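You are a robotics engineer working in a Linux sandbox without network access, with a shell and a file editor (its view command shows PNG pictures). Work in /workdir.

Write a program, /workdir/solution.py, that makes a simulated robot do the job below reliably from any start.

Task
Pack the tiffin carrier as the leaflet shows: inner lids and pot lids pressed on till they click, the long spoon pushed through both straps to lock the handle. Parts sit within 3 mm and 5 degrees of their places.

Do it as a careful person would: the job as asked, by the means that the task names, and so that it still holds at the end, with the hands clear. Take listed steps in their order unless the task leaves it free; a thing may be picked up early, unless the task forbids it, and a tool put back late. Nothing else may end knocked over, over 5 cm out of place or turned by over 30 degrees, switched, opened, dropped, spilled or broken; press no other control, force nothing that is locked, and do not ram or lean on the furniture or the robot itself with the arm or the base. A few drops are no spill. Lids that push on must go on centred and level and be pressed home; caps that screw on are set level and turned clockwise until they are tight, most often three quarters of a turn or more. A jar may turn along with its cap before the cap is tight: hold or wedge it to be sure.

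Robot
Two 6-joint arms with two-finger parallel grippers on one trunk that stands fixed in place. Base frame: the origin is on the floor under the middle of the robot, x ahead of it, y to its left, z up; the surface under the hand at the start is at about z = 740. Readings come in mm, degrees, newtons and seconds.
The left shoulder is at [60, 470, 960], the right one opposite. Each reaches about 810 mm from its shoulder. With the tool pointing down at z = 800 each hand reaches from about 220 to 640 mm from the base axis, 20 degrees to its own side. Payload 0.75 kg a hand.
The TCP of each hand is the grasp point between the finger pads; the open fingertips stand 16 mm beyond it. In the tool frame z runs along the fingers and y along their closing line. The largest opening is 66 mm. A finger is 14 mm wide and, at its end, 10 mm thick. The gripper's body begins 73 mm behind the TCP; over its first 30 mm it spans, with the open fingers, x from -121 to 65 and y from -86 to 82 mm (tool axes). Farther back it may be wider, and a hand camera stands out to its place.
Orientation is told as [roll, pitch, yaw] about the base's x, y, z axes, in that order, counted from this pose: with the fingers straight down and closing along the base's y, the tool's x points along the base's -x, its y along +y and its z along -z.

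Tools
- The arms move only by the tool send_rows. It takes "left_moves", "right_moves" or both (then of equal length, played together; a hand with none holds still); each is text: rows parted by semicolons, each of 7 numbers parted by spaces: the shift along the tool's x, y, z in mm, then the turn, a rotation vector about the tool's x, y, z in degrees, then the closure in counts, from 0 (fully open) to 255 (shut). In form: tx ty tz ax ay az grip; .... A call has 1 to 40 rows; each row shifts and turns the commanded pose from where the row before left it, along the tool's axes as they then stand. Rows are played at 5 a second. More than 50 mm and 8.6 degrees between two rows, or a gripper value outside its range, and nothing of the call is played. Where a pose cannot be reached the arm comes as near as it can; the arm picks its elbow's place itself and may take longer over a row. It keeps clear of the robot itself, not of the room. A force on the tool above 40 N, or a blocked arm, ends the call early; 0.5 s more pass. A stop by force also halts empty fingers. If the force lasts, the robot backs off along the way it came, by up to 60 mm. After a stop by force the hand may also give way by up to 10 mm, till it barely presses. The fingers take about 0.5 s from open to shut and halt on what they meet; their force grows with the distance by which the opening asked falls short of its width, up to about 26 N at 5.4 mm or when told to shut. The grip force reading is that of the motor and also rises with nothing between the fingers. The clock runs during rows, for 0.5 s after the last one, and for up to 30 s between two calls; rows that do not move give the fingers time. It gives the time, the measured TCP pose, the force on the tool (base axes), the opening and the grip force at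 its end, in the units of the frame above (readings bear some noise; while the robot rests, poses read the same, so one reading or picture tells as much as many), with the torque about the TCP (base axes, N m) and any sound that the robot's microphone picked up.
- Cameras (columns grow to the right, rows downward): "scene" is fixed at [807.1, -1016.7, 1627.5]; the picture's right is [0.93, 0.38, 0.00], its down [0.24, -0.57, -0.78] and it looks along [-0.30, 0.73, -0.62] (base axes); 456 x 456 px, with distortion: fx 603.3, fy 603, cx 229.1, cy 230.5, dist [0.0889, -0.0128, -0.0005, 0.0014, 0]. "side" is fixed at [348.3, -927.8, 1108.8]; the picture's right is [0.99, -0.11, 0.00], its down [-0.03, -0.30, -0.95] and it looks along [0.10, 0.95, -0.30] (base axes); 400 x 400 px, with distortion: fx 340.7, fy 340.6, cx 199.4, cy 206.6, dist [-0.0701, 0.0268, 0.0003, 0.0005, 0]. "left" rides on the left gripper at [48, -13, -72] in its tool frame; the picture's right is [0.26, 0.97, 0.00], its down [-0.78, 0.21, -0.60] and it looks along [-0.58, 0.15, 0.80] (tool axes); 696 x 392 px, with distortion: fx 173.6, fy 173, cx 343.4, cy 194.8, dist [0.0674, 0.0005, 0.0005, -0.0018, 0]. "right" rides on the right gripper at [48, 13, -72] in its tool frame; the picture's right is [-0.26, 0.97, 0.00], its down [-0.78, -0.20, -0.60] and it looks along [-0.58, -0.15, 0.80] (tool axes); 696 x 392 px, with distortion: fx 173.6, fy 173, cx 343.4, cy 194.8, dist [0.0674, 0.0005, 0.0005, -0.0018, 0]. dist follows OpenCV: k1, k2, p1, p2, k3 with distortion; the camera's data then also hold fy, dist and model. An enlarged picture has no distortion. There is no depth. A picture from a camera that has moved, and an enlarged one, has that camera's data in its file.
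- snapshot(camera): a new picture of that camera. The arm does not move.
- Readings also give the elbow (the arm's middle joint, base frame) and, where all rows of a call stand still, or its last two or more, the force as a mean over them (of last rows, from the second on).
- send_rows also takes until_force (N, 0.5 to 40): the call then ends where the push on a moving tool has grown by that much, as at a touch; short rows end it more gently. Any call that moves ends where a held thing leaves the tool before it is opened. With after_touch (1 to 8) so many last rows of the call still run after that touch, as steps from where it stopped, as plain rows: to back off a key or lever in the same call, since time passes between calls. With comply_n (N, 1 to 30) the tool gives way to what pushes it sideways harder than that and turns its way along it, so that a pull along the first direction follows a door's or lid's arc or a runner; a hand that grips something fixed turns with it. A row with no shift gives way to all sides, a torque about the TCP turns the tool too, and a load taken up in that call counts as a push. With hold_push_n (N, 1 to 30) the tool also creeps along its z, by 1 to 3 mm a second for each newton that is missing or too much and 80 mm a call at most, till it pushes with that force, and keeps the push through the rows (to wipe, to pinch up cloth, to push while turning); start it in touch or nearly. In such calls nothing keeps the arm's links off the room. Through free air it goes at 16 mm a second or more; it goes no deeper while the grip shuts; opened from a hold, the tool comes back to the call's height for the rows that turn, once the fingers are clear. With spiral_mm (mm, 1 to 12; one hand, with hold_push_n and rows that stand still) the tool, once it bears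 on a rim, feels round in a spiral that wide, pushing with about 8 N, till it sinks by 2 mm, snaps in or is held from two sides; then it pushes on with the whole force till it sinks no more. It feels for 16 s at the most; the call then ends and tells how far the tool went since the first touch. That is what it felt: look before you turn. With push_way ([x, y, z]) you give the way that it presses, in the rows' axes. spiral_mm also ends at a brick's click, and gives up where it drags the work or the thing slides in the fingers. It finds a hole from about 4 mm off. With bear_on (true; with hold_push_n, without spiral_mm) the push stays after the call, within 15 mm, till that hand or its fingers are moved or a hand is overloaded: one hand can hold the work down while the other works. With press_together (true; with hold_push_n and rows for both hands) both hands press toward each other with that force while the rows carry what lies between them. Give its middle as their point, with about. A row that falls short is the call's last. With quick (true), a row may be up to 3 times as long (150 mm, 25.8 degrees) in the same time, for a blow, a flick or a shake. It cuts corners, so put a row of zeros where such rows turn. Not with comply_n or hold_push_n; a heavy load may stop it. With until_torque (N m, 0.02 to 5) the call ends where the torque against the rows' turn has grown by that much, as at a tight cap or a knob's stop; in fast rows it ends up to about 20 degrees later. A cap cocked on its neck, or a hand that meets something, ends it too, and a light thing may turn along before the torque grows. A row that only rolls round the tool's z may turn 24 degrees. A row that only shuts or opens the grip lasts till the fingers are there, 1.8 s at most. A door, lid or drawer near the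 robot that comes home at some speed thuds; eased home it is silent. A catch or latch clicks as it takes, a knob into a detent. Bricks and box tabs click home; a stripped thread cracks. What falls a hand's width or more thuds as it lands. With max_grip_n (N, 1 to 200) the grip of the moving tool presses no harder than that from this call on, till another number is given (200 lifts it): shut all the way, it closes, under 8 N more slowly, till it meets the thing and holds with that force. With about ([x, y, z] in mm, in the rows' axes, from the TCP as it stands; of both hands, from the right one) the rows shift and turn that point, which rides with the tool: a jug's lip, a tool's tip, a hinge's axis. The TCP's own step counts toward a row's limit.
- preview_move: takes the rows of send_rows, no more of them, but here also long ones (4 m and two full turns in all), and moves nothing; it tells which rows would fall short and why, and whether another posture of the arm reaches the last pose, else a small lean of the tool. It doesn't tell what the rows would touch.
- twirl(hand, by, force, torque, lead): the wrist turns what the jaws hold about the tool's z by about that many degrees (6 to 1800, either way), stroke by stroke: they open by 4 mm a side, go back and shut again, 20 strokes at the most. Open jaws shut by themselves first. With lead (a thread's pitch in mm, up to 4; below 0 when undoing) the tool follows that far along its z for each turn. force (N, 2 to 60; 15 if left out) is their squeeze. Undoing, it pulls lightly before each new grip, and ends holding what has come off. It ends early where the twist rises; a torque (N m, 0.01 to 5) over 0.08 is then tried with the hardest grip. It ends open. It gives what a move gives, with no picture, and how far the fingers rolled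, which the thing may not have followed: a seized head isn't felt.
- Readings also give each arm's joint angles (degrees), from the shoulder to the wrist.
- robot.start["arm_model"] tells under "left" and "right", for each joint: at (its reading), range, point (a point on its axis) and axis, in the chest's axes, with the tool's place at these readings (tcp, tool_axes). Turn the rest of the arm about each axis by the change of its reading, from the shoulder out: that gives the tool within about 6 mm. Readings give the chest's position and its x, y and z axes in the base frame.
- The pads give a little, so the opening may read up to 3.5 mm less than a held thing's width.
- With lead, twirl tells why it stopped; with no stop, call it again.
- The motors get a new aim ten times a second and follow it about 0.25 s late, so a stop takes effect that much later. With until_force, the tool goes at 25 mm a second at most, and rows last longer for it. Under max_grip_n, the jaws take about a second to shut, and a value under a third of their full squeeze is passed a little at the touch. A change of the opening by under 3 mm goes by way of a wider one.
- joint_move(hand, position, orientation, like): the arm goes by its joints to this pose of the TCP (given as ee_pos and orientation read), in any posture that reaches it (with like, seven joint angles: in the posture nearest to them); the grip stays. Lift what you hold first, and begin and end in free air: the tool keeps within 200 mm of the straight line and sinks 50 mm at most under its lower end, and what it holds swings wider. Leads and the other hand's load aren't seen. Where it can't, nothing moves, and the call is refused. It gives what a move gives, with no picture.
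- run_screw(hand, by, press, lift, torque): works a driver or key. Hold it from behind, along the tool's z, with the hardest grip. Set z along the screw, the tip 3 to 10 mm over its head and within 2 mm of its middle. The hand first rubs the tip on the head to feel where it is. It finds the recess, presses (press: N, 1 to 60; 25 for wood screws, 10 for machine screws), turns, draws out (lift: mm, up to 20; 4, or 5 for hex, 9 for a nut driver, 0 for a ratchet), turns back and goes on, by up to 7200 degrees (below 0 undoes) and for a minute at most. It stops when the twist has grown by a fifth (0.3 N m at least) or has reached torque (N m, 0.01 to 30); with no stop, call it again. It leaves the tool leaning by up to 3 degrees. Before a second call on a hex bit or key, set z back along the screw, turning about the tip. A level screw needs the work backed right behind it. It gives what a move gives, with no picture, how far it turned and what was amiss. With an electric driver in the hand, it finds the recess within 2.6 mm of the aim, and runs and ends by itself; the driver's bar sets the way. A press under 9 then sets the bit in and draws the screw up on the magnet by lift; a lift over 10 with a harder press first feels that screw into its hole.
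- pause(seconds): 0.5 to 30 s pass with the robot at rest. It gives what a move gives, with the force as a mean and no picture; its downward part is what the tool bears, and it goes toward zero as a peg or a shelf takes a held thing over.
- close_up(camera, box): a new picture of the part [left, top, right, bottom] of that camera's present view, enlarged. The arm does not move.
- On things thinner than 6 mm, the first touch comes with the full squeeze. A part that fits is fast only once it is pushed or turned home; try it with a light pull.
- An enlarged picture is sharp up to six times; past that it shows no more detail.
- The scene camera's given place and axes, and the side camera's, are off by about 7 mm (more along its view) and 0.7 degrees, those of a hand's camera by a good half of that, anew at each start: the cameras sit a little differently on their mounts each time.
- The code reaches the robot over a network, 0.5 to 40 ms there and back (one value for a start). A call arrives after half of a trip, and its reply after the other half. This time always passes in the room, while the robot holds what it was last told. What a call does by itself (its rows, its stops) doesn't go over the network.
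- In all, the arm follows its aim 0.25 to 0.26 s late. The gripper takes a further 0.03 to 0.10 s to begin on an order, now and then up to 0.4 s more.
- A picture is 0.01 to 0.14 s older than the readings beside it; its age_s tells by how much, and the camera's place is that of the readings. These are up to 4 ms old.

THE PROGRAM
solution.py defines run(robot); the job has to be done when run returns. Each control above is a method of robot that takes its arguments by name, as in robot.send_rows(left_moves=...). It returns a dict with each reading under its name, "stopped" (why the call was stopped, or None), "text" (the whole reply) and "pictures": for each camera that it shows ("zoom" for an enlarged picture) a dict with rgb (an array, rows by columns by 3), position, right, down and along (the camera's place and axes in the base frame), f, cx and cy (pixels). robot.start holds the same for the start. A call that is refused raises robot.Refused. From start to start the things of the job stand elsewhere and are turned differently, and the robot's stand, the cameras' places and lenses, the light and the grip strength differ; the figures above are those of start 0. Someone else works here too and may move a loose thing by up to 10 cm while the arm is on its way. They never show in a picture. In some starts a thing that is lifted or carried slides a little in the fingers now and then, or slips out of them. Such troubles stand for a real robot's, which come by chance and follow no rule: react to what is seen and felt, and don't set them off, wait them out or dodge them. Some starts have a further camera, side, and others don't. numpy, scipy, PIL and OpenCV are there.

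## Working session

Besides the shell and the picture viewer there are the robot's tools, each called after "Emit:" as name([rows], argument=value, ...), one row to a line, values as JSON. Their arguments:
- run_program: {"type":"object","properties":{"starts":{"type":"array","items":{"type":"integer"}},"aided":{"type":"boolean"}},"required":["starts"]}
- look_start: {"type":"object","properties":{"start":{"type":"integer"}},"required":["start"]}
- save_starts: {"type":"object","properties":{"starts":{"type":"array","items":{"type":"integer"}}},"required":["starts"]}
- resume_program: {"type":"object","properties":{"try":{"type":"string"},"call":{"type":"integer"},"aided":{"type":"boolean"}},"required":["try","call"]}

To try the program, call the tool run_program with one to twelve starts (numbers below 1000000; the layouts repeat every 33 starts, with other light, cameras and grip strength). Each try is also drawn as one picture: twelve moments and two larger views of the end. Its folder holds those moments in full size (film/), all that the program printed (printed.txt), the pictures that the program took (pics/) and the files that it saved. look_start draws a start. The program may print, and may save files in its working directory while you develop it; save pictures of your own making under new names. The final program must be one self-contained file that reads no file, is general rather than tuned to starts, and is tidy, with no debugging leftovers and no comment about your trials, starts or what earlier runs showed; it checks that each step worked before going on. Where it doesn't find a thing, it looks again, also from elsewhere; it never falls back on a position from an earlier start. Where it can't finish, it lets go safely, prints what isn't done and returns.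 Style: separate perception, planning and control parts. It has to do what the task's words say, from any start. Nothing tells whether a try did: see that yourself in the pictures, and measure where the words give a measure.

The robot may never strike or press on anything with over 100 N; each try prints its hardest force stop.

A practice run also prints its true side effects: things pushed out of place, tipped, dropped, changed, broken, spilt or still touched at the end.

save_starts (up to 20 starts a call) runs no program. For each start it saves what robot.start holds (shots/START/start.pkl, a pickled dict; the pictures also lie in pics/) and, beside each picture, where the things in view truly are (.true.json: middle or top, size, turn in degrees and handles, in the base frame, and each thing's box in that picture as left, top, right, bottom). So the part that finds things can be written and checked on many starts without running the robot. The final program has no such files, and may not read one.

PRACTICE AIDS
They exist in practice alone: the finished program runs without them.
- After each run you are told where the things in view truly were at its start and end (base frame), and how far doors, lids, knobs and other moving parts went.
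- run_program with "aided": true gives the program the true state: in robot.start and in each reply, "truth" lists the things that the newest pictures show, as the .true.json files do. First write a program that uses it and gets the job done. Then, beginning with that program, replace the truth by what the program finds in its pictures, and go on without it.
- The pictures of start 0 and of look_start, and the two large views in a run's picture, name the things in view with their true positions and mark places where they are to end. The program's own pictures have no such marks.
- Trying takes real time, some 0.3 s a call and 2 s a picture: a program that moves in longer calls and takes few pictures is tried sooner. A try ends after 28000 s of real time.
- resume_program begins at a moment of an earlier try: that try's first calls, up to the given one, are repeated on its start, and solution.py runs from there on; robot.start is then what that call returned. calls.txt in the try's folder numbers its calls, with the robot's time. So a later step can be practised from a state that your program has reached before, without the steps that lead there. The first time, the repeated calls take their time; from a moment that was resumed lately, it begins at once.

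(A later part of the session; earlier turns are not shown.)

```bash
cd /workdir; cat src/e_planning.py
```

```text
# ======================================================================================
# Planning
# ======================================================================================

JOINT_LOW = rad([-120, -95, 36, -120, 18, -163])
JOINT_HIGH = rad([120, 67, 165, 120, 118, 163])
AMPLE, ROUTE_ROOM = 14.0, 24.0
CRUISE, LOAD_CRUISE = BOARD_TOP + 58, BOARD_TOP + 6
UNREACHABLE, ROOMY_PICK, GOOD_PLAN, FINE_PLAN = -99.0, 8.0, 15.0, 23.0
BETWEEN_ARMS = np.array([350.0, 0.0, BOARD_TOP])


def joint_margin(side, poses):
    """How far inside their limits the joints stay, in degrees."""
    q = inverse(side, poses)
    return deg(np.minimum(q - JOINT_LOW, JOINT_HIGH - q)).min(-1)


def nearest_to_hulls(poses, cloud, hulls, limit):
    """For each pose of the hulls, the distance to the cloud, up to a limit."""
    nearest = np.full(len(poses), limit)
    corners = np.concatenate([hull.corners for hull in hulls])
    low, high = corners.min(0) - limit, corners.max(0) + limit
    middles = poses[:, :3, :3] @ ((low + high) / 2) + poses[:, :3, 3]
    reach = norm(high - low) / 2
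    cloud = cloud[((cloud > middles.min(0) - reach) & (cloud < middles.max(0) + reach)).all(1)]
    local = (cloud.astype(np.float32) - poses[:, None, :3, 3].astype(np.float32)) @ poses[:, :3, :3].astype(np.float32)
    which, index = np.nonzero(((local > low) & (local < high)).all(2))
    if len(which):
        np.minimum.at(nearest, which, np.min([hull.distance(local[which, index]) for hull in hulls], axis=0))
    return nearest


def least(poses, hulls, way=(0, 0, 1)):
    """For each pose of the hulls, their least coordinate along a way."""
    corners = np.concatenate([hull.corners for hull in hulls])
    return (np.array(way) @ poses[:, :3, :3] @ corners.T).min(1) + poses[:, :3, 3] @ way


def surroundings(board, things):
    """Points that fence off the leaflet behind the board and the things, the basin beside it and the robot's stand."""
    length, depth = BOARD_HALF
    behind = box(span(-length - 40, length + 40, 14), [depth + 28], span(-10, 270, 14))
    for thing in things:
        along, back, _ = apply(inv(board), thing.place)
        if back > depth + 15:
            near = np.abs(behind[:, 0] - along) < thing.shape.radius + 70
            behind[near, 1] = np.maximum(behind[near, 1], back + thing.shape.radius + 15)
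    behind[:, 1] += 0.4 * (behind[:, 2] + 10)
    beside = box(span(-length - 160, -length - 25, 14), span(-depth, depth + 100, 14), [75])
    return np.r_[apply(board, np.r_[behind, beside]), box([110, 150], span(-600, 600, 20), [833])]


class Room:
    """Answers how much room a hand, and what it holds, has among the things."""

    def __init__(self, things, board, touched=None, held=None):
        clouds = [thing.cloud() for thing in things if thing not in (touched, held)]
        self.cloud = np.concatenate(clouds + [surroundings(board, things)])
        self.all = self.cloud if touched is None else np.concatenate([self.cloud, touched.cloud()])
        self.board, self.plan_view = board, cKDTree(self.cloud[:, :2])
        self.tall = self.cloud[self.cloud[:, 2] > BOARD_TOP + 80][::3]
        self.wall = max(board[1, 3] + BOARD_HALF[0] + 215, SHOULDER["left"][1] + 95)

    def over_ground(self, poses):
        """How high the fingertips are over the board, or beside it over the table."""
        on_board = (np.abs(apply(inv(self.board), poses[:, :3, 3])[:, :2]) < BOARD_HALF - 12).all(1)
        return least(poses, [jaws_hull(30)]) - np.where(on_board, BOARD_TOP, TABLE_TOP)

    def grounded(self, poses):
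        """Tool poses, raised a little where the fingertips would otherwise be in the ground."""
        return shifted(poses, np.clip(1 - self.over_ground(poses), 0, 12)[:, None, None] * UP)[:, 0]

    def for_hand(self, side, poses, opening, limit=AMPLE, slack=0.0):
        """Clearance at each pose; the fingers may touch the thing that is to be touched."""
        room = np.full(len(poses), UNREACHABLE)
        ok = joint_margin(side, poses) > -slack
        if ok.any():
            T, fingers, body = poses[ok], [jaws_hull(round(opening))], body_hulls(side)
            room[ok] = np.min([nearest_to_hulls(T, self.cloud, fingers, limit), nearest_to_hulls(T, self.all, body, limit),
                               least(T, body) - BOARD_TOP, 8 * self.over_ground(T),
                               least(T, body, (0, -1, 0)) + self.wall, self.for_forearm(side, T)], axis=0)
        return room

    def for_forearm(self, side, poses):
        wrist, elbow = wrist_of(poses)[:, None], elbow_of(side, inverse(side, poses))[:, None]
        f = np.clip(((self.tall - wrist) * (elbow - wrist)).sum(2) / FOREARM**2, 0, 1)
        nearest = norm(self.tall - wrist - f[..., None] * (elbow - wrist), axis=2).min(1)
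        return np.minimum(nearest, self.wall - np.maximum(wrist, elbow)[:, 0, 1]) - 45

    def for_thing(self, shape, poses, limit=AMPLE):
        return nearest_to_hulls(poses, self.cloud, shape.hulls, limit)

    def peril(self, shape, places):
        """How bad a thing's fall from some places would be: from high up, onto others or off the board."""
        gaps = self.plan_view.query(places[:, :2])[0] - shape.radius
        inside = (BOARD_HALF - np.abs(apply(inv(self.board), places)[:, :2])).min(1) - shape.radius / 2
        return np.minimum((places[:, 2] - BOARD_TOP) / 40, 3)**2 + 4 * np.clip(1 - np.minimum(gaps, inside) / 15, 0, 1)


def merit(side, room, poses):
    """Rates ways (last axis) by their least clearance and by how easy they are on the arm; the hand is best upright."""
    q, (_, lean, rise) = inverse(side, poses), np.moveaxis(poses[..., -1, 2, :3], -1, 0)
    strain = np.maximum(0, 62 - deg(q[..., 2])).max(-1) / 8 + np.maximum(0, 35 - deg(q[..., 4])).max(-1) / 8
    tightest = room.min(-1)
    ease = 6 * np.log(np.maximum(tightest, -1) + 1.3) + 3 * np.minimum(tightest + 1, 0)
    return np.where((tightest > -5) & (rise < -0.4), ease - strain - 0.4 * q[..., -1, 5]**2 - 3.2 * lean**2, UNREACHABLE)


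BACK_OFF, LIFT = 80.0, 38.0
FROM_ABOVE = np.outer([LIFT, 20, 0], UP)
# How far beside its seat and how high over it a thing begins its way in.
ENTRIES = {"tier": (130, 30), "carrier lid": (130, 28), "inner lid": (130, 38), "pot": (115, 64), "pot lid": (115, 44),
           "handle": (65, 42)}


def entry_ways(step, frame):
    """The ways of a thing to its seat, as shifts from the seat in the base frame.

    The spoon comes along the straps' line, the handle from any side, and all else across that line, and then down.
    """
    along, across = upright(frame)[:3, :2].T
    if step.kind == "spoon":
        return [np.outer([175, 130, 80, 40, 0], along)]
    aside, rise = ENTRIES[step.kind]
    rise = max(rise, 50 - step.seat[2, 3]) * UP
    sides = [across, -across] + [along, -along] * (step.kind == "handle")
    return [np.r_[np.outer([1, 0.8, 0.63, 0.48, 0.35, 0.23, 0.11, 0], aside * side) + rise, np.outer([0.6, 0.3, 0], rise)]
            for side in sides]


def shifted(poses, way):
    """Each pose moved by each shift of a way, or of a way of its own."""
    out = np.repeat(poses[:, None], np.shape(way)[-2], axis=1)
    out[..., :3, 3] += way
    return out


@dataclass
class Options:
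    """A hand's poses for each turn of a thing, with their ratings and the ways that lead to them."""
    poses: np.ndarray
    ratings: np.ndarray
    ways: np.ndarray


def pick_options(room, side, lying_at, shape, grasp):
    """Options to take a thing from the table: in along the fingers or else from above, and out upwards."""
    meant = lying_at @ shape.symmetries() @ grasp.pose
    grasped, above = room.grounded(meant), np.outer([55, LIFT, 20, 0], UP)
    along = -np.array([BACK_OFF, 45, 20, 0])[:, None] * grasped[:, None, :3, 2]
    poses = np.concatenate([shifted(grasped, above[:-1]), shifted(grasped, along)], axis=1)
    clearance = room.for_hand(side, poses.reshape(-1, 4, 4), grasp.open_to, slack=0 if grasp.seats else 2).reshape(poses.shape[:2])
    slanting, steep = (merit(side, clearance[:, way], poses[:, way]) for way in ([1, 2, 3, 4, 5, 6], [0, 1, 2, 6]))
    ratings = np.maximum(slanting, steep - 4) - 0.8 * (grasped - meant)[:, 2, 3]
    return Options(meant, ratings, np.where((steep - 4 > slanting)[:, None, None], above, along))


def place_options(room, side, seat, thing, hold, opening, ways):
    """Options to bring a thing to a seat, by a way that starts near it; the hold is the tool's pose in the thing's axes."""
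    seated, starts = seat @ thing.shape.symmetries() @ hold, shifted(seat[None], [way[0] for way in ways])[0]
    distances = norm(starts[:, :3, 3] - thing.place, axis=1)
    drawbacks = (AMPLE - room.for_thing(thing.shape, starts)) / 2 + (distances - distances.min()) / 60
    ratings = []
    for way, drawback in zip(ways, drawbacks):
        poses = shifted(seated, way)
        clearance = room.for_hand(side, poses.reshape(-1, 4, 4), opening).reshape(poses.shape[:2])
        ratings.append(merit(side, clearance, poses) - drawback)
    return Options(seated, np.max(ratings, axis=0), np.array(ways)[np.argmax(ratings, axis=0)])


@dataclass
class Plan:
    """Takes a thing to a seat with one hand; `pick` and `place` are the tool's poses."""
    rating: float = UNREACHABLE
    side: str = None
    grasp: Grasp = None
    pick: np.ndarray = None
    pick_way: np.ndarray = None
    place: np.ndarray = None
    place_way: np.ndarray = None


@dataclass
class Transfer:
    """Takes a thing to a spot on the board, or without one to its seat."""
    thing: Thing
    plan: Plan
    spot: np.ndarray = None


def best_plan(picks, places):
    """The best match of pick options, keyed by (side, grasp), with the options that `places` gives for these."""
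    best = Plan()
    for (side, grasp), pick in picks.items():
        if pick.ratings.max() > UNREACHABLE / 2:
            place = places(side, grasp)
            swing = np.abs(inverse(side, pick.poses)[:, None, 5] - inverse(side, place.poses)[None, :, 5])
            weaker, stronger = (f(pick.ratings[:, None], place.ratings) for f in (np.minimum, np.maximum))
            total = np.where(weaker > UNREACHABLE / 2, 1.2 * weaker + 0.8 * stronger - grasp.cost - 0.5 * swing, UNREACHABLE)
            i, j = np.unravel_index(total.argmax(), total.shape)
            if total[i, j] > best.rating:
                best = Plan(total[i, j], side, grasp, pick.poses[i], pick.ways[i], place.poses[j], place.ways[j])
    return best


class Planner:
    """Plans the transfers of one thing among the others as they lie; a (side, grasp) that was `tried` is rated lower."""

    def __init__(self, things, board, thing, tried=()):
        self.others, self.board, self.thing = [other for other in things if other is not thing], board, thing
        self.room, self.tried = Room(things, board, thing), tried
        self.holds = list(itertools.product(SHOULDER, thing.shape.grasps))

    def picks(self, lying_at):
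        thing = replace(self.thing, pose=lying_at)
        room = Room(self.others + [thing], self.board, thing)
        return {(side, grasp): pick_options(room, side, lying_at, thing.shape, grasp) for side, grasp in self.holds}

    def picks_in_carrier(self, ways):
        return {(side, grasp): place_options(self.room, side, self.thing.pose, self.thing, grasp.pose,
                                             grasp.free_at + 3, ways) for side, grasp in self.holds}

    def places(self, seat, ways, final=False):
        @lru_cache(maxsize=None)
        def options(side, grasp):
            found = place_options(self.room, side, seat, self.thing, grasp.pose, grasp.free_at, ways)
            drawback = 2 * self.tried.count((side, grasp)) - UNREACHABLE * (final and not grasp.seats)
            return replace(found, ratings=found.ratings - drawback)
        return options

    def free_spots(self, near, count, apart=55):
        """Poses on the board with room around them, spread out and close to a place."""
        half = BOARD_HALF - self.thing.shape.radius - 10
        spots = apply(self.board, box(span(-half[0], half[0], 10), span(-half[1], half[1], 10), [0]))
        clutter = cKDTree(np.concatenate([other.cloud()[:, :2] for other in self.others]))
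        gaps = clutter.query(spots[:, :2])[0] - self.thing.shape.radius
        for other in self.others:
            gaps[norm((spots - other.place)[:, :2], axis=1) < other.shape.cloud[:, 1].max()] = 0
        worth, chosen = np.where(gaps > 12, 3 * np.minimum(gaps, 25) - norm(spots - near, axis=1), -np.inf), []
        while len(chosen) < count and np.isfinite(worth.max()):
            chosen.append(spots[worth.argmax()])
            worth[norm(spots - chosen[-1], axis=1) < apart] = -np.inf
        lift = max(0, -self.thing.shape.cloud[:, 2].min())
        return [shift(*spot + lift * UP) @ turn("z", yaw_of(self.thing.pose)) for spot in chosen]

    def relay(self, later, onward):
        """The best stop on the board, rated by the worse of the two transfers.

        `later` is the planner for the second transfer, and `onward` gives its place options.
        """
        picks, best = self.picks(self.thing.pose), Transfer(self.thing, Plan())
        for spot in self.free_spots(BETWEEN_ARMS, 12, 28) + self.free_spots(called(self.others, "frame").place, 8):
            first = best_plan(picks, self.places(spot, [FROM_ABOVE]))
            if first.rating > best.plan.rating:
                first.rating = min(first.rating, best_plan(later.picks(spot), onward).rating)
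                best = max(best, Transfer(self.thing, first, spot), key=lambda transfer: transfer.plan.rating)
            if best.plan.rating > FINE_PLAN:
                break
        return best

    def safe_spots(self, side, grasp, hand, near):
        """Transfers of the held thing to the spoon's rest and to free spots near a place, the best first."""
        rests = [other.pose @ T @ SPOON_ON_REST for other in self.others for T in other.shape.symmetries()
                 if (self.thing.kind, other.kind) == ("spoon", "rest")]
        here = {(side, grasp): Options(hand[None], np.zeros(1), [None])}
        for spots in (rests, self.free_spots(near, 4), self.free_spots(self.thing.place, 16)):
            transfers = [Transfer(self.thing, best_plan(here, self.places(spot, [FROM_ABOVE])), spot) for spot in spots]
            yield from sorted((t for t in transfers if t.plan.side), key=lambda t: -t.plan.rating)[:3]


def seat_of(step, things):
    """A step's seat. A lid goes where its vessel is; all else shares a little of the stray of the tier that it goes into."""
    frame, seat = called(things, "frame").pose, step.seat.copy()
    packed = {thing.name: thing for thing in things if thing.packed}
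    if step.closes in packed and not packed[step.closes].closed:
        seat[:2, 3] = apply(inv(frame), packed[step.closes].place)[:2]
    elif step.into in packed:
        seat[:2, 3] += 0.3 * apply(inv(frame), packed[step.into].place)[:2]
    return frame @ seat


def stray_of(step, things):
    """How far a step's thing is beside its place in the frame or, less strictly, in the tier; the holes guide the spoon."""
    thing, tier = (apply(inv(called(things, "frame").pose), called(things, name).place)[:2] for name in (step.name, step.into))
    off = (thing - step.seat[:2, 3]) / [1, 3 if step.kind == "spoon" else 1]
    return max(norm(off), norm(off - tier) - 0.5)


def thing_for(step, things):
    """Of like things, the one nearest to the frame goes first."""
    fitting = [thing for thing in things if not thing.packed and thing.name in (step.name, step.kind)]
    return min(fitting, key=lambda thing: norm(thing.place - called(things, "frame").place), default=None)


def to_seat(planner, step, things):
    return planner.places(seat_of(step, things), entry_ways(step, called(things, "frame").pose), final=True)


def stages(things, steps):
    """Each step with its thing, and with all things as they will stand when its turn comes."""
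    for step in steps:
        thing = thing_for(step, things)
        if thing is not None:
            yield step, thing, things
            things = [replace(other, pose=seat_of(step, things), packed=True) if other is thing else other for other in things]


def clearing(things, board, steps):
    """The transfer to a free spot of a thing that the growing stack would put out of reach, if there is one.

    A poor transfer is put off while the thing will be easier to take at a later stage.
    """
    def ease(thing, among):
        return max(pick.ratings.max() for (_, grasp), pick in Planner(among, board, thing).picks(thing.pose).items() if grasp.seats)

    ahead = list(stages(things, steps))
    for k, (step, thing, then) in enumerate(ahead):
        if k and norm((thing.place - called(things, "frame").place)[:2]) < 260 and ease(thing, then) < ROOMY_PICK:
            later = Planner(then, board, thing)
            onward = to_seat(later, step, then)
            transfer = Planner(things, board, thing).relay(later, onward)
            if transfer.plan.rating > GOOD_PLAN:
                return transfer
            if (transfer.plan.rating > best_plan(later.picks(thing.pose), onward).rating + 4
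                    and all(ease(thing, among) < ease(thing, things) + 1 for _, _, among in ahead[1:k])):
                return transfer
    return None


def transfer_for(step, thing, things, board, tried):
    """The next transfer of a step's thing: to its seat, or to a spot from which it gets there more safely."""
    planner = Planner(things, board, thing, tried)
    onward = to_seat(planner, step, things)
    if thing.packed:
        return Transfer(thing, best_plan(planner.picks_in_carrier(entry_ways(step, called(things, "frame").pose)), onward))
    direct = Transfer(thing, best_plan(planner.picks(thing.pose), onward))
    if direct.plan.rating < GOOD_PLAN:
        relay = planner.relay(planner, onward)
        if relay.plan.rating > direct.plan.rating + 4:
            return relay
    return direct


class Router:
    """Finds a clear way between two tool poses by growing two trees of moves towards each other.

    An empty hand moves by its joints. A `load` (a shape and its pose in the tool's axes) is kept
    level: the hand only shifts and turns about the vertical, and keeps it low over free board where it can.
    """

    def __init__(self, room, side, A, B, opening, load=None):
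        self.room, self.side, self.opening, self.load = room, side, opening, load
        self.random, self.slack = np.random.default_rng(0), 2 - min(joint_margin(side, A), 0)
        if load is None:
            self.scale = np.array([500, 500, 400, 200, 200, 100.0])
            self.ends = inverse(side, np.array([A, B])) * self.scale
            self.low, self.high = JOINT_LOW * self.scale, JOINT_HIGH * self.scale
        else:
            x, y, z, w = Rotation.from_matrix(B[:3, :3] @ A[:3, :3].T).as_quat()
            change = inverse(side, B) - inverse(side, A)
            expected = change[0] - change[5] - 0.5 * change[3]
            swing = expected + wrap(2 * np.arctan2(z, w) - expected)
            self.attitudes = A, turn("z", -swing) @ B
            self.ends = np.array([[*A[:3, 3], 0, 0], [*B[:3, 3], 120 * swing, 30]])
            self.low = self.ends.min(0) - [150, 150, 0, 120, 0]
            self.low[2] = A[2, 3] - least((A @ load[1])[None], load[0].hulls)[0] + LOAD_CRUISE + ROUTE_ROOM
            self.high = self.ends.max(0) + [100, 150, 150, 120, 0]
        self.end_rooms, self.wanted = self.clearances(self.poses(self.ends)), ROUTE_ROOM

    def poses(self, states):
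        if self.load is None:
            return forward(self.side, states / self.scale)
        T = turn("z", states[:, 3] / 120) @ blend(*self.attitudes, states[:, 4] / 30)
        T[:, :3, 3] = states[:, :3]
        return T

    def clearances(self, poses):
        """For each pose, the hand's room, the room of its load, and the height to spare."""
        room = self.room.for_hand(self.side, poses, self.opening, ROUTE_ROOM, self.slack)
        if self.load is None:
            return np.c_[room, poses[:, 2, 3] - CRUISE]
        shape, carried = self.load[0], poses @ self.load[1]
        return np.c_[room, self.room.for_thing(shape, carried, ROUTE_ROOM), least(carried, shape.hulls) - LOAD_CRUISE]

    def stretch(self, a, b):
        """The states from a towards b, as far as they are clear, and whether they reach b.

        Near an end of the route, each clearance may be as small as it is there.
        """
        states = np.linspace(a, b, int(norm(b - a) / 16) + 2)
        away = norm(states[:, None] - self.ends, axis=2)[..., None]
        growth = np.maximum(0.12, (self.wanted - self.end_rooms) / 130) * self.wanted / ROUTE_ROOM
        needed = np.minimum(self.wanted, (self.end_rooms + growth * away).min(1)) - 2
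        for i in range(1, len(states), 10):
            blocked = (self.clearances(self.poses(states[i:i + 10])) < needed[i:i + 10]).any(1)
            if blocked.any():
                return states[:i + blocked.argmax()], False
        return states, True

    def search(self):
        trees = [[[end]] for end in self.ends]
        for attempt in range(400):
            near = self.ends[0] + self.random.random() * (self.ends[1] - self.ends[0])
            aim = near + self.random.normal(size=len(near)) * min(60 + 4 * attempt, 250)
            aim = self.ends[1] if attempt == 0 else np.clip(aim, self.low, self.high)
            branches = {}
            for k in (attempt % 2, 1 - attempt % 2):
                branch = min(trees[k], key=lambda path: norm(path[-1] - aim))
                states, arrived = self.stretch(branch[-1], aim)
                aim = states[-1] if arrived else states[max(len(states) - 2, 0)]
                branches[k] = branch + [aim]
                trees[k].append(branches[k])
            if arrived:
                return branches[0] + branches[1][::-1][1:]
        return None

    @staticmethod
    def sampled(path):
        return np.concatenate([path[:1], *(np.linspace(a, b, int(norm(b - a) / 10) + 2)[1:] for a, b in zip(path[:-1], path[1:]))])

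    def cost(self, path):
        states = self.sampled(path)
        weights = np.ones(len(states))
        if self.load is not None:
            weights += self.room.peril(self.load[0], (self.poses(states) @ self.load[1])[:, :3, 3])
        return norm(np.diff(states, axis=0), axis=1) @ (weights[1:] + weights[:-1]) / 2 + 6 * len(path)

    def detour(self, a, b):
        """A random way from a to b: straight, or for a load often with a corner, which is often a low one."""
        if self.load is None or self.random.random() < 0.25:
            return [a, b]
        corner = a + self.random.uniform(0, 1) * (b - a) + self.random.normal(size=5) * self.random.uniform(0, 70) * [1, 1, 0.5, 0.3, 0]
        corner[2] = self.low[2] if self.random.random() < 0.5 else max(corner[2], self.low[2])
        return [a, corner, b]

    def improve(self, path):
        """Replaces random stretches of a path by cheaper ones."""
        cost = self.cost(path)
        for _ in range(40 if self.load is None else 500):
            along = np.r_[0, np.cumsum(norm(np.diff(path, axis=0), axis=1) + 1e-6)]
            cut = np.sort(np.clip(self.random.uniform(-0.2, 1.2, 2), 0, 1)) * along[-1]
            way = self.detour(*(np.array([np.interp(s, along, c) for c in np.transpose(path)]) for s in cut))
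            other = [p for p, s in zip(path, along) if s < cut[0]] + way + [p for p, s in zip(path, along) if s > cut[1]]
            other_cost = self.cost(other)
            if other_cost < cost - 1 and all(self.stretch(a, b)[1] for a, b in zip(way[:-1], way[1:])):
                path, cost = other, other_cost
        return path

    def route(self):
        """The tool's poses along the way, with its corners rounded, or None if there is none."""
        if self.end_rooms[:, 0].min() <= UNREACHABLE:
            return None
        path = self.search()
        if path is None:
            self.wanted = ROUTE_ROOM / 2
            path = self.search()
        if path is None:
            return None
        states = self.sampled(self.improve(path))
        for _ in range(2):
            states[1:-1] = (states[:-2] + 2 * states[1:-1] + states[2:]) / 4
        return self.poses(states[1:])
```

```bash
cd /workdir; cat src/f_control.py
```

```text
# ======================================================================================
# Control: one arm
# ======================================================================================

class Mishap(Exception):
    """Something did not go as planned."""


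class NoWay(Mishap):
    """No clear way was found, and nothing has moved."""


class Link:
    """The robot, with its newest readings and the sounds since they were last cleared."""

    def __init__(self, robot):
        self.robot, self.readings, self.sounds = robot, robot.start, ""

    def play(self, side, rows):
        try:
            self.readings = self.robot.send_rows(**{side + "_moves": ";".join(rows)})
        except self.robot.Refused as refusal:
            raise Mishap(f"a move was refused ({refusal})")
        self.sounds += str(self.readings.get("heard") or "")
        return self.readings["stopped"]

    def picture(self, camera, place, points=None):
        """A picture from a camera that has a pose, enlarged on some points as far as they allow."""
        lens = self.robot.start["pictures"][camera]
        size = np.array(lens["rgb"].shape[1::-1])
        seen = apply(inv(place), np.zeros((0, 3)) if points is None else points)
        seen = seen[(seen[:, 2] > 20) & (np.abs(seen[:, :2]) < 0.45 * size / lens["f"] * seen[:, 2:]).all(1)]
        low, high = np.zeros(2), size
        if len(seen):
            matrix = np.array([[lens["f"], 0, lens["cx"]], [0, lens["fy"], lens["cy"]], [0, 0, 1]])
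            pixels = cv2.projectPoints(seen, np.zeros(3), np.zeros(3), matrix, np.array(lens["dist"], float))[0][:, 0]
            margin = 6 + 14 * lens["f"] / np.median(seen[:, 2])
            half = size / 2 * np.clip(((np.ptp(pixels, axis=0) + margin) / size).max(), 1 / 6, 1)
            middle = np.clip((pixels.min(0) + pixels.max(0)) / 2, half, size - half)
            low, high = middle - half, middle + half
        return self.robot.close_up(camera=camera, box=[int(edge) for edge in (*low, *high)])["pictures"]["zoom"]

    def tool(self, side):
        attitude = Rotation.from_euler("xyz", self.readings[side + "_orientation"], degrees=True).as_matrix()
        return pose(attitude @ DOWN[:3, :3], self.readings[side + "_ee_pos"])


def paced(keys, speed):
    """One pose a row along a path, at no more than `speed` mm a row, and slowly at its ends and corners."""
    poses = densify(keys, 1.0, rad(0.3))
    steps = np.diff(poses[:, :3, 3], axis=0)
    turns = np.arccos(np.clip((np.einsum("nij,nij->n", poses[1:, :3, :3], poses[:-1, :3, :3]) - 1) / 2, -1, 1))
    lengths = np.maximum(np.maximum(norm(steps, axis=1), 280 * turns), 1e-6)
    along = np.r_[0, np.cumsum(lengths)]
    limits = np.full(len(along), float(speed))
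    limits[[0, -1]] = min(4, speed)
    real = np.nonzero(norm(steps, axis=1) > 0.05)[0]
    kinks = norm(np.diff(unit(steps[real]), axis=0), axis=1)
    limits[real[1:]] = np.clip(6 / (kinks + 1e-6), min(4, speed), speed)
    speeds = np.sqrt((limits**2 + 14 * np.abs(along[:, None] - along)).min(1))
    times = np.r_[0, np.cumsum(2 * lengths / (speeds[1:] + speeds[:-1]))]
    count = max(1, int(np.ceil(times[-1] - 0.01)))
    return poses[np.minimum(np.searchsorted(times, np.arange(1, count + 1) * times[-1] / count - 1e-9), len(times) - 1)]


class Arm:
    """Moves one hand to true poses, making up for its soft joints' sag and play, and takes its pictures."""
    PLAY = rad([0.12, 0.78, 0.4, 0.13, 0.18, 0.13])
    STIFFNESS = deg([2000, 4500, 2300, 900, 1200, 300])

    def __init__(self, link, side):
        self.link, self.side = link, side
        self.model = ArmModel(side, inv(link.tool(side)) @ camera_pose(link.robot.start["pictures"][side]))
        self.command, self.sag, self.lead, self.closure = self.joints, np.zeros(6), np.zeros(6), 0
        self.aimed = self.joints

    @property
    def joints(self):
        return inverse(self.side, self.link.tool(self.side))

    @property
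    def pose(self):
        return self.model.tool(self.joints)

    @property
    def width(self):
        return self.link.readings[self.side + "_grip_width"]

    def send(self, commands):
        poses = forward(self.side, np.array([self.command, *commands]))
        steps = [untwist(inv(A) @ B) for A, B in zip(poses[:-1], poses[1:])]
        rows = [" ".join(f"{v:.4f}" for v in (*step[:3], *deg(step[3:]))) + f" {self.closure}" for step in steps]
        for first in range(0, len(rows), 40):
            stopped = self.link.play(self.side, rows[first:first + 40])
            if stopped:
                self.command = self.aimed = self.joints
                raise Mishap(stopped)
            self.command = commands[min(first + 40, len(rows)) - 1]

    def drive(self, path):
        """Runs through joint angles, leading each joint by its play in the way that it turns."""
        commands = []
        for q in path:
            change = q - self.aimed
            self.lead = self.lead + np.clip(np.abs(change) / rad(0.12), 0, 1) * (np.sign(change) * self.PLAY - self.lead)
            self.aimed = q
            commands.append(q + self.lead + self.sag)
        self.send(commands)

    def move(self, *poses, speed=32):
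        """Moves through free air, and learns from where the hand ends how the joints sag."""
        self.aimed = begun = self.joints
        self.lead = np.clip(self.command - begun - self.sag, -self.PLAY, self.PLAY)
        self.sag = self.command - begun - self.lead
        self.drive(self.model.joints(paced([self.pose, *poses], speed)))
        turned = np.abs(self.joints - begun)
        gain = np.select([turned > rad(3), turned > rad(0.15)], [0.8, 0.4], 0.25)
        self.sag = self.sag + gain * (self.aimed - self.joints)

    def glide(self, goal, way, distances):
        """Closes in on a pose by short moves, each of which mends the sideways error of the last."""
        for distance in distances:
            self.move(shift(*way * distance) @ goal, speed=4)

    def bear(self, goal, force=0.0):
        """Goes to a pose while in touch with something, and bears down on it with a force (N)."""
        q = self.model.joints(goal)
        aim = q - force * jacobian(self.side, q, goal[:3, 3])[2] / self.STIFFNESS
        size = separation(forward(self.side, aim), forward(self.side, self.aimed))[0]
        self.drive(np.linspace(self.aimed, aim, int(size / 2.5) + 2)[1:])

    def relax(self):
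        """Stops pushing any way, so that the hand stays where it is when it lets go."""
        self.aimed, self.lead = self.joints, np.zeros(6)
        self.send([self.aimed + self.sag])

    def sink(self, goal, height):
        """Goes down to a pose from a height over it, unless the hand is held up; returns the height that is left."""
        for aim in np.arange(height, -6, -6):
            self.bear(shift(z=aim) @ goal)
            if self.pose[2, 3] - goal[2, 3] > aim + 5:
                break
        return self.pose[2, 3] - goal[2, 3]

    def grip(self, opening):
        self.closure = int(round(np.interp(opening, [0, 10, 17, 33, 49, 66], [255, 220, 190, 128, 64, 0])))
        self.send([self.command])

    def snap(self, points=None):
        return self.link.picture(self.side, self.pose @ self.model.mount(), points)

    def look(self, points=None):
        return View(self.snap(points), self.model, max(self.width, 0))
```

```bash
cd /workdir; head -c 29000 src/g_job.py
```

```text
# ======================================================================================
# Control: the job
# ======================================================================================

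# The right hand's x, y, z, heading, tilt and lean (degrees); the left hand mirrors them.
PARKED = (310, -375, 1140, 65, 46, 0)
LOOKOUTS = [(320, -420, 1060, 0, 10, 0), (430, -430, 1060, 75, 20, 0), (520, -330, 1060, 60, 10, -15),
            (420, -170, 1060, 70, 25, 0), (330, -150, 1060, 0, 25, 0), (400, -200, 1060, -60, 0, 0),
            (500, -380, 1060, -40, 0, 20), (290, -330, 1080, 20, 0, -15)]
WIDE_OPEN = 66.0
ATTEMPTS = 12
SWINGS = rad([5, 10, 15, 20])
SELF_CENTRING = ("carrier lid", "handle", "spoon")
# Where to try again, in the frame's axes, when a thing doesn't go in.
NUDGES = np.array([(0, 0), (0, 0), (1.5, 0.8), (-1.5, -0.8), (-0.8, 1.5), (0.8, -1.5)])


def lookout(side, x, y, z, heading, tilt, lean):
    mirror = 1 if side == "right" else -1
    return shift(x, mirror * y, z) @ tool(*rad([mirror * heading, tilt, mirror * lean]))


class Hold:
    """A thing in a hand; `inside` is its pose in the tool's axes."""

    def __init__(self, arm, thing, grasp):
        self.arm, self.thing, self.grasp = arm, thing, grasp
        self.inside, self.taken_from = inv(arm.pose) @ thing.pose, thing.pose

    @property
    def firm(self):
        return self.grasp.widths[0] < self.arm.width < self.grasp.widths[1]

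    @property
    def pose(self):
        return self.arm.pose @ self.inside

    def cloud(self):
        return apply(self.pose, self.thing.shape.cloud)

    def check(self):
        if not self.firm:
            raise Mishap(f"the {self.thing.name} is not in the fingers")

    def slips(self, hand):
        """Poses into which the thing may have swung about the fingers' closing line, drooped and slid, or swung round."""
        pinch, closing = apply(hand, [0, 0, 8]), hand[:3, 1]
        droop = unit(np.cross(UP, self.thing.place - pinch))
        ways = [(closing, 0), (-closing, 0), (droop, 0), (droop, 5)] + [(2 * UP, 0), (-2 * UP, 0)] * (not self.grasp.seats)
        return [twist(np.r_[pinch - slide * UP, angle * axis]) @ shift(*-pinch) @ self.thing.pose
                for axis, slide in ways for angle in SWINGS]

    def see(self, table, views, watches=(), play=1.0):
        """Brings the pose in the hand up to date, given the `play` that it has there; tells whether that pose holds."""
        hand, spread = views[-1].tool(), np.repeat([1.5 * min(play, 1), 2 * play], 3)
        self.thing.pose = hand @ self.inside
        target = table.see(views, self.thing, spread, inv(self.inside)[:3, 3], watches, self.slips(hand) if play else ())
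        self.inside = inv(hand) @ self.thing.pose
        return not (play and target.absent)

    def aim(self, seat, planned):
        """The tool's pose that has the thing on a seat, turned as in a planned pose of the tool."""
        turned = planned @ self.inside
        if self.thing.shape.turns:
            goal = self.thing.shape.turned_like(seat, turned)
        else:
            goal = at(levelled(turned, seat), seat[:3, 3])
        return goal @ inv(self.inside)


class Job:
    def __init__(self, robot):
        self.link = Link(robot)
        self.arms = {side: Arm(self.link, side) for side in SHOULDER}
        self.steps, self.tried, self.reseated = leaflet(), [], 0
        self.table = self.scene = self.hold = None
        self.way_out = {side: [] for side in SHOULDER}

    @property
    def step(self):
        return self.steps[0]

    @property
    def seat(self):
        return seat_of(self.step, self.table.things)

    @property
    def vessel(self):
        return called(self.table.things, self.step.closes)

    # ---- getting about ----

    def room(self):
        return Room(self.table.things, self.table.board, held=self.hold and self.hold.thing)

    def leave(self, arm):
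        """Takes a hand back along the way by which it came close to something."""
        poses, self.way_out[arm.side] = self.way_out[arm.side], []
        if poses:
            arm.move(*poses, speed=12)

    def travel(self, arm, goal):
        self.leave(arm)
        load = (self.hold.thing.shape, self.hold.inside) if self.hold and self.hold.arm is arm else None
        poses = Router(self.room(), arm.side, arm.pose, goal, max(arm.width, 0), load).route()
        if poses is None:
            raise NoWay(f"there is no clear way for the {arm.side} hand")
        arm.move(*poses, speed=24 if load else 34)

    def park(self, arm):
        """Takes a hand out of the way, to where it watches the carrier."""
        parked = lookout(arm.side, *PARKED)
        self.leave(arm)
        try:
            if separation(arm.pose, parked)[0] > 30:
                self.travel(arm, parked)
        except NoWay:
            arm.move(shift(z=60) @ arm.pose, speed=6)
            self.travel(arm, parked)
        if arm.closure:
            arm.grip(WIDE_OPEN)

    def take_hand(self, side):
        for arm in self.arms.values():
            if arm.side != side:
                self.park(arm)
        return self.arms[side]

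    # ---- looking round ----

    def look_round(self, variant):
        """Pictures from high above the table; each variant takes them from other places."""
        views, aside = [], np.array([(0, 0, 0, 0, 0, 0), (25, 20, 0, 20, 0, 0), (15, -10, 0, -20, 5, 0)][variant])
        aside[2] = 40 * (self.step.kind in ("handle", "spoon"))
        for side in self.arms:
            arm, pictures, mounts = self.take_hand(side), [], []
            self.park(arm)
            for place in LOOKOUTS:
                arm.move(lookout(side, *(place + aside)))
                pictures.append(arm.snap())
                mounts.append(untwist(inv(self.link.tool(side) @ arm.model.told_mount) @ camera_pose(pictures[-1])))
            if self.table is None:
                arm.model.told_mount = arm.model.told_mount @ twist(np.median(mounts, axis=0))
            arm.move(lookout(side, *PARKED))
            views += [View(picture, arm.model, WIDE_OPEN) for picture in pictures]
        return views

    def survey(self):
        """Finds everything, looking again from elsewhere while something is missing."""
        views, first = [], self.table is None
        for variant in range(3):
            views = views[-2 * len(LOOKOUTS):] + self.look_round(variant)
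            if first:
                board = calibrate(views)
                self.table = Table(board.pose())
            missing = ["board"] if first and board.agreement < 0.55 else self.table.take_stock(views, self.step)
            if not missing:
                break
        if first and "board" not in missing:
            self.table.refine(views)
            picture = self.link.picture("scene", np.eye(4))
            self.scene = self.table.locate(Watch(picture, camera_pose(picture), views[-1:], doubt=3))
        return missing

    def watch(self, view, thing):
        """The idle hand's and the scene camera's pictures of a thing at the carrier, and of the hand that took a view of it."""
        idle, = (arm for arm in self.arms.values() if arm.model is not view.model)
        straps = self.table.frame.cloud()
        points = np.r_[thing.cloud(), straps[straps[:, 2] > self.seat[2, 3] - 110]]
        picture = idle.snap(points)
        views = [view, View(picture, idle.model, idle.width)]
        return [Watch(picture, views[1].camera(), views), Watch(self.link.picture("scene", self.scene, points), self.scene, views)]

    def sight_carrier(self, views, thing, all_round=False):
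        """Brings the carrier's pose up to date without the help of a thing at hand, or of a pot that moves with it.

        Returns the watches that show the carrier, if they are asked for or the hand's own views fail.
        """
        table, apart = self.table, [thing, *[self.vessel] * (thing.kind == "pot lid")]
        if not all_round and not table.see_carrier(views, *apart).absent:
            return []
        watches = [watch for watch in self.watch(views[-1], thing) if table.lines_up(watch, thing)]
        before = table.frame.pose
        if table.see_carrier(views, *apart).absent and not watches:
            raise Mishap("the carrier is not where it was")
        for watch in watches:
            watch.move(table.frame.pose @ inv(before))
        return watches

    # ---- taking and putting down ----

    def approach(self, thing, plan):
        """Brings the open hand close to a thing and looks at it."""
        arm, grasp, way, table = self.take_hand(plan.side), plan.grasp, plan.pick_way, self.table
        planned = thing.pose
        self.leave(arm)
        arm.grip(grasp.free_at + 3 if thing.packed else grasp.open_to)
        self.travel(arm, shift(*way[0]) @ plan.pick)
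        self.way_out[arm.side] = [arm.pose]
        lean = 0.5 if lean_of(thing.pose) < rad(2) or thing.kind == "spoon" else 3.0
        views, leeway = [], thing.shape.leeway(4, 2, lean, 2)
        if thing.packed:
            self.sight_carrier([arm.look()], thing)
        else:
            if len(self.tried) == 1 and table.gone(arm.look(), thing.place, 150):
                raise Mishap("something has been moved")
            views.append(arm.look(thing.cloud()))
            if table.see(views, thing, leeway).absent:
                raise Mishap(f"the {thing.name} is not where it was")
        closer = shifted(followed(plan.pick, planned, thing.pose)[None], [*(w for w in way[1:-1] if norm(w) > 32), 30 * unit(way[-2])])[0]
        self.way_out[arm.side] = [*closer[::-1], *self.way_out[arm.side]]
        arm.move(*closer, speed=10)
        if not thing.packed and not table.see([*views, arm.look(thing.cloud())], thing, leeway).found:
            raise Mishap(f"the {thing.name} is not where it was")

    def pick(self, thing, plan, planned):
        """Grasps a thing, which had the `planned` pose when the plan was made."""
        arm, grasping = self.arms[plan.side], followed(plan.pick, planned, thing.pose)
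        arm.glide(self.room().grounded(grasping[None])[0], unit(plan.pick_way[-2]), (22, 14, 8, 4, 0))
        arm.grip(0)
        self.hold = Hold(arm, thing, plan.grasp)
        self.hold.check()

    def lift(self):
        """Lifts the held thing a little, and sets it back if it doesn't rise or hangs askew; tells whether it is still held."""
        hold, arm = self.hold, self.hold.arm
        begun, grasped = arm.pose, hold.inside
        self.way_out[arm.side] = [shift(z=LIFT) @ begun]
        for height, speed in ((14, 4), (LIFT, 8)):
            arm.move(shift(z=height) @ begun, speed=speed)
            hold.check()
        risen = hold.see(self.table, [arm.look(hold.cloud())], play=2) and arm.pose[2, 3] > begun[2, 3] + LIFT / 2
        if not risen or lean_of(inv(grasped) @ hold.inside) > rad(11 + 4 * (len(self.tried) - 1)):
            arm.move(begun, speed=6)
            self.release(hold.taken_from)
            return False
        self.way_out[arm.side] = []
        return True

    def carry(self, seat, ways, plan):
        """Carries the held thing to the start of a way to its seat; returns the tool's pose there and the way."""
        hold, arm = self.hold, self.hold.arm
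        options = place_options(self.room(), arm.side, seat, hold.thing, inv(hold.inside), hold.grasp.free_at, ways)
        best = np.argmax(options.ratings - 0.5 * np.abs(inverse(arm.side, options.poses)[:, 5] - arm.joints[5]))
        place, way = options.poses[best], options.ways[best]
        if options.ratings[best] < UNREACHABLE / 2:
            place, way = hold.aim(seat, plan.place), plan.place_way
        self.travel(arm, shift(*way[0]) @ place)
        hold.check()
        self.way_out[arm.side] = [arm.pose]
        return place, way

    def release(self, seat=None):
        """Opens the fingers; what they held then lies level with the seat, if it has one."""
        hold, self.hold = self.hold, None
        if seat is not None:
            hold.thing.pose = settled(hold.pose, hold.thing.shape.turned_like(seat, hold.pose))
        hold.arm.relax()
        hold.arm.grip(hold.grasp.free_at)

    def put_down(self, spot, plan):
        hold, arm = self.hold, self.hold.arm
        place, way = self.carry(spot, [FROM_ABOVE], plan)
        hold.see(self.table, [arm.look(hold.cloud())])
        place = hold.aim(spot, place)
        arm.move(shift(z=12) @ place, speed=10)
        arm.glide(place, UP, (8, 4))
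        arm.bear(place, 4)
        self.release(spot)
        self.leave(arm)

    # ---- packing ----

    def align(self, place, all_round=False, play=1.0):
        """Looks at the held thing and the carrier; returns the tool's pose that seats the thing."""
        hold, arm, table, vessel = self.hold, self.hold.arm, self.table, self.vessel
        hold.check()
        hold.thing.pose = hold.pose
        views = [arm.look(), arm.look(np.r_[hold.cloud(), apply(self.seat, hold.thing.shape.cloud)])]
        if not hold.see(table, views, self.sight_carrier(views, hold.thing, all_round), play):
            raise Mishap(f"the {hold.thing.name} does not show as it was held")
        if vessel and not vessel.closed:
            table.see(views, vessel, vessel.shape.leeway(1.5, 0.3, 0.2, 0))
        return hold.aim(self.seat, place)

    def enter(self, place, way):
        """Brings the held thing in between the straps, till it is over its seat."""
        arm, over = self.hold.arm, way[0][2] * UP
        near = over + 35 * unit(way[0] - over)
        if self.step.kind != "handle":
            arm.move(shift(*near) @ place, speed=12)
            place = self.align(place, all_round=True)
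            arm.move(shift(*near) @ place)
        self.way_out[arm.side] = [shift(*over) @ place, shift(*way[0]) @ place]
        arm.move(shift(*over) @ place, speed=4)
        return place

    def lower(self, place, way):
        """Lowers the held thing onto its seat; where it doesn't go in, the hand rises and tries a little aside."""
        arm = self.hold.arm
        closing = self.vessel is not None and not self.vessel.closed
        put = self.slip_on if self.step.kind == "handle" else self.press_home if closing else self.set_down
        hover = 11 + (STRAP_TOP - self.step.seat[2, 3] if self.step.kind == "handle" else 4)
        for nudge in NUDGES:
            self.way_out[arm.side] = [shift(z=way[0][2]) @ place, shift(*way[0]) @ place]
            if arm.pose[2, 3] < place[2, 3] + hover - 4:
                arm.move(at(arm.pose, [*arm.pose[:2, 3], place[2, 3] + hover]), speed=4)
            arm.move(shift(z=hover) @ place, speed=6)
            place = self.align(place, all_round=True)
            if put(shift(*self.table.frame.pose[:3, :2] @ nudge) @ place):
                return
        raise Mishap(f"the {self.step.name} doesn't go in")

    def set_down(self, goal):
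        """Sets the held thing down, again while it lands beside the goal; tells whether it got all the way down."""
        hold, arm, aim = self.hold, self.hold.arm, goal
        for again in range(4):
            if again:
                arm.move(shift(z=13) @ aim, speed=4)
            arm.glide(aim, UP, (10, 7, 4))
            arm.bear(aim, 2.5)
            miss = (hold.pose - goal @ hold.inside)[:3, 3]
            if norm(miss[:2]) < 0.9:
                break
            aim = shift(*np.clip(-0.4 * miss[:2], -1, 1)) @ aim
        hold.check()
        return miss[2] < 7

    def press_home(self, goal):
        """Presses ever harder on the held lid; tells whether it clicked. A pot that was pushed aside is set right."""
        arm, self.link.sounds = self.hold.arm, ""
        try:
            arm.glide(goal, UP, (11, 8, 5))
            for force in (5, 9, 13, 17):
                if "snap" not in self.link.sounds:
                    arm.bear(goal, force)
        finally:
            self.vessel.closed = "snap" in self.link.sounds
        arm.relax()
        if self.vessel.closed and self.step.kind == "pot lid":
            goal = self.align(goal)
            if 1.2 < norm((arm.pose - goal)[:2, 3]) < 5:
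                arm.move(shift(z=13) @ arm.pose, speed=4)
                self.set_down(self.align(goal))
        return self.vessel.closed

    def slip_on(self, goal):
        """Lowers the handle over the straps; tells whether it got down. While it rests on them, it is drawn lightly to and fro."""
        arm, top, along = self.hold.arm, STRAP_TOP - self.step.seat[2, 3], self.table.frame.pose[:3, 0]
        arm.glide(goal, UP, top + np.array([8, 5, 2.5]))
        for sweep in (0, 0, 1.5, 3, 1.5, 0, -1.5, -3, -4.5, -2, 0, 2, 4.5):
            arm.bear(shift(*sweep * along + (top - 6) * UP) @ goal)
            if arm.pose[2, 3] < goal[2, 3] + top - 3.5:
                break
        return arm.sink(shift(*sweep * along / 2) @ goal, top - 9) < 7

    def thread(self, place, way):
        """Pushes the spoon through the straps, aiming anew before each hole. One that hangs in the near hole is raised first."""
        arm, back = self.hold.arm, unit(way[0])
        hole, bowl = apply(self.table.frame.pose, [STRAP_AT, 0, STRAP_HOLE]), apply(self.hold.pose, [SPOON_BOWL, 0, 0])
        if self.hold.thing.shape.lean(inv(self.seat) @ self.hold.pose) > rad(6):
            arm.move(shift(*back * (norm(bowl - hole) + STRAP_AT - SPOON_HOME - SPOON_BOWL)) @ place, speed=4)
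        self.way_out[arm.side] = [shift(*way[0]) @ place]
        for strap in (STRAP_AT, -STRAP_AT):
            if (arm.pose - place)[:3, 3] @ back > strap - SPOON_HOME - SPOON_TIP - 6:
                place = self.pierce(place, back, strap)
        arm.glide(shift(z=-1) @ place, back, (2.5, 0))
        self.way_out[arm.side] = [shift(z=60) @ place]

    def pierce(self, place, back, strap):
        """Passes the spoon's tip through the hole of the strap that stands so far from the frame's middle.

        Between the straps the shaft shows badly, so there its pose in the hand is only looked at again after a miss.
        """
        arm, touch, begun = self.hold.arm, strap + 1.5 - SPOON_HOME - SPOON_TIP, self.table.frame.place
        pushes = [(12, 9, 6, 2), (-2, -6), (-11,)] + [(-17, -23)] * (strap > 0)
        for again, nudge in enumerate(1.5 * NUDGES):
            arm.move(shift(*back * (touch + 20)) @ place, speed=6)
            arm.glide(place, back, [touch + 15])
            place = self.align(place, all_round=True, play=1 if again or strap > 0 else 0)
            if norm(self.table.frame.place - begun) > 16:
                break
            if self.slides_in(shift(*self.table.frame.pose[:3, 1:3] @ nudge + back * touch) @ place, back, pushes):
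                return place
        raise Mishap("the spoon doesn't go through the strap")

    def slides_in(self, touching, back, pushes):
        """Pushes the spoon on past the pose in which it would touch a strap, unless the carrier gives way or holds it up."""
        arm, spoon, handle = self.hold.arm, self.hold.thing, called(self.table.things, "handle")
        before, marks = self.watch(arm.look(), spoon), apply(handle.pose, handle.shape.edges[:, :3])
        for distances in pushes:
            arm.glide(touching, back, distances)
            held_up = (arm.pose - touching)[:3, 3] @ back - distances[-1]
            if max(held_up - 1, 0) + gone_along(before, self.watch(arm.look(), spoon), marks, -back) > 2.7:
                return False
        return True

    def insert(self, plan, again):
        """Brings the held thing to its seat, or sets it there again, and lets go of it."""
        thing, way = self.hold.thing, plan.pick_way
        if again:
            place = self.hold.aim(self.seat, plan.pick)
        else:
            place, way = self.carry(self.seat, entry_ways(self.step, self.table.frame.pose), plan)
            place = self.align(place, all_round=self.step.kind == "spoon")
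        if self.step.kind == "spoon":
            self.thread(place, way)
        else:
            self.lower(place if again else self.enter(place, way), way)
        thing.name, thing.packed = self.step.name, True
        self.release(self.seat)

    def sits(self, thing, arm):
        """Looks at the step's thing on the carrier; tells whether it sits as it should, more leniently each time."""
        table, vessel = self.table, self.vessel
        closed = vessel is not None and vessel.closed
        views, leeway = [arm.look(), arm.look(thing.cloud())], thing.shape.leeway(3, *((0.7, 0.3) if closed else (2, 2)), 2)
        target = table.see(views, thing, leeway, watches=self.sight_carrier(views, thing, all_round=True))
        if closed and thing.kind == "inner lid":
            thing.pose = settled(vessel.pose, self.seat)
            return True
        if target.absent or not (target.found or thing.kind in SELF_CENTRING):
            raise Mishap(f"the {thing.name} does not show on the carrier")
        off = inv(self.seat) @ thing.pose
        if abs(off[2, 3]) > 5 or thing.shape.lean(off) > rad(6 if thing.kind == "spoon" else 3.5):
            return False
        if thing.kind != "handle":
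            thing.pose = settled(thing.pose, thing.shape.turned_like(self.seat, thing.pose))
        if closed:
            vessel.pose = settled(thing.pose, vessel.pose)
        slack = self.step.slack + 0.08 * self.reseated**2
        return stray_of(self.step, table.things) < slack and closed == (vessel is not None)

    def attempt(self):
        """Brings the step's thing one transfer nearer to its seat; tells whether it sits there."""
        step, things, board = self.step, self.table.things, self.table.board
        thing = called(things, step.name) or thing_for(step, things)
        if thing is None:
            raise Mishap(f"the {step.name} was not found")
        transfer = (not thing.packed and clearing(things, board, self.steps)) or transfer_for(step, thing, things, board, self.tried)
        thing, plan = transfer.thing, transfer.plan
        if plan.side is None:
            raise Mishap(f"no hand can bring the {step.name} to its place")
        self.tried.append((plan.side, plan.grasp))
        arm, planned = self.arms[plan.side], thing.pose
        self.approach(thing, plan)
        if thing.packed and self.sits(thing, arm):
            return True
        again, thing.packed = thing.packed, False
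        self.reseated += again
        self.pick(thing, plan, planned)
        if not again and not self.lift():
            return False
        if transfer.spot is not None:
            self.put_down(transfer.spot, plan)
            self.tried.pop()
            return False
        self.insert(plan, again)
        arm.move(self.way_out[arm.side].pop(0), speed=8)
        return self.sits(thing, arm)

    # ---- setbacks and the whole ----

    def set_free(self, seat):
        """Lowers the held thing straight down till it is borne, and opens the fingers."""
        hold = self.hold
        height = hold.pose[2, 3] - seat[2, 3]
        hold.arm.sink(shift(z=-height) @ hold.arm.pose, height)
        self.release(seat)

    def put_aside(self):
        """Puts the held thing on the first safe spot to which there is a way."""
        hold = self.hold
        self.leave(hold.arm)
        hold.thing.pose = hold.pose
        planner = Planner(self.table.things, self.table.board, hold.thing)
        for transfer in planner.safe_spots(hold.arm.side, hold.grasp, hold.arm.pose, hold.taken_from[:3, 3]):
            with suppress(NoWay):
                return self.put_down(transfer.spot, transfer.plan)
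        raise Mishap(f"there is no free spot for the {hold.thing.name}")

    def let_go(self):
        """Puts down what is still held, on its seat if it is there already, and takes the hands out of the way."""
        hold = self.hold
        if hold and not hold.firm:
            self.release()
        elif hold and (separation(hold.pose, self.seat)[0] < 8 or (self.vessel and self.vessel.closed)):
            hold.thing.name, hold.thing.packed = self.step.name, True
            self.set_free(self.seat)
        elif hold:
            self.put_aside()
        for arm in self.arms.values():
            self.park(arm)

    def pack(self):
        """Does the step at hand; after a mishap it puts down what it holds and looks round anew."""
        lost, self.tried, self.reseated = False, [], 0
        thing = called(self.table.things, self.step.name)
        if thing and thing.closed and stray_of(self.step, self.table.things) < 2.2:
            return True
        for _ in range(ATTEMPTS):
            try:
                if lost:
                    self.let_go()
                    self.survey()
                    lost = False
                if self.attempt():
                    return True
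            except Exception as mishap:
                print(f"{self.step.name}: {mishap}")
                lost = True
        return False

    def withdraw(self):
        """Ends with the hands empty and clear."""
        for last_resort in (False, False, True):
            try:
                if last_resort and self.hold:
                    self.set_free(self.table.board)
                return self.let_go()
            except Exception as mishap:
                print(mishap)

    def begin(self):
        """Takes the hands away from the walls and then up over the frame, and finds the things."""
        for _ in range(3):
            try:
                for arm in self.arms.values():
                    x, y, z = np.clip(arm.pose[:3, 3], [0, -400, 0], [np.inf, 400, np.inf])
                    arm.move(at(arm.pose, [x, y, z]), at(arm.pose, [x, y, max(z, 1075)]), lookout(arm.side, *PARKED))
                self.table = None
                if not {"board", "frame"} & set(self.survey()):
                    return
            except Mishap as mishap:
                print(mishap)
        raise Mishap("the board and the frame were not found")

    def run(self):
        self.begin()
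        while self.steps and self.pack():
            self.steps.pop(0)
        self.withdraw()


def run(robot):
    job = Job(robot)
    try:
        job.run()
    except Exception as mishap:
        print(mishap)
    print("Not packed: " + ", ".join(dict.fromkeys(step.name for step in job.steps)) if job.steps else "The carrier is packed.")
```

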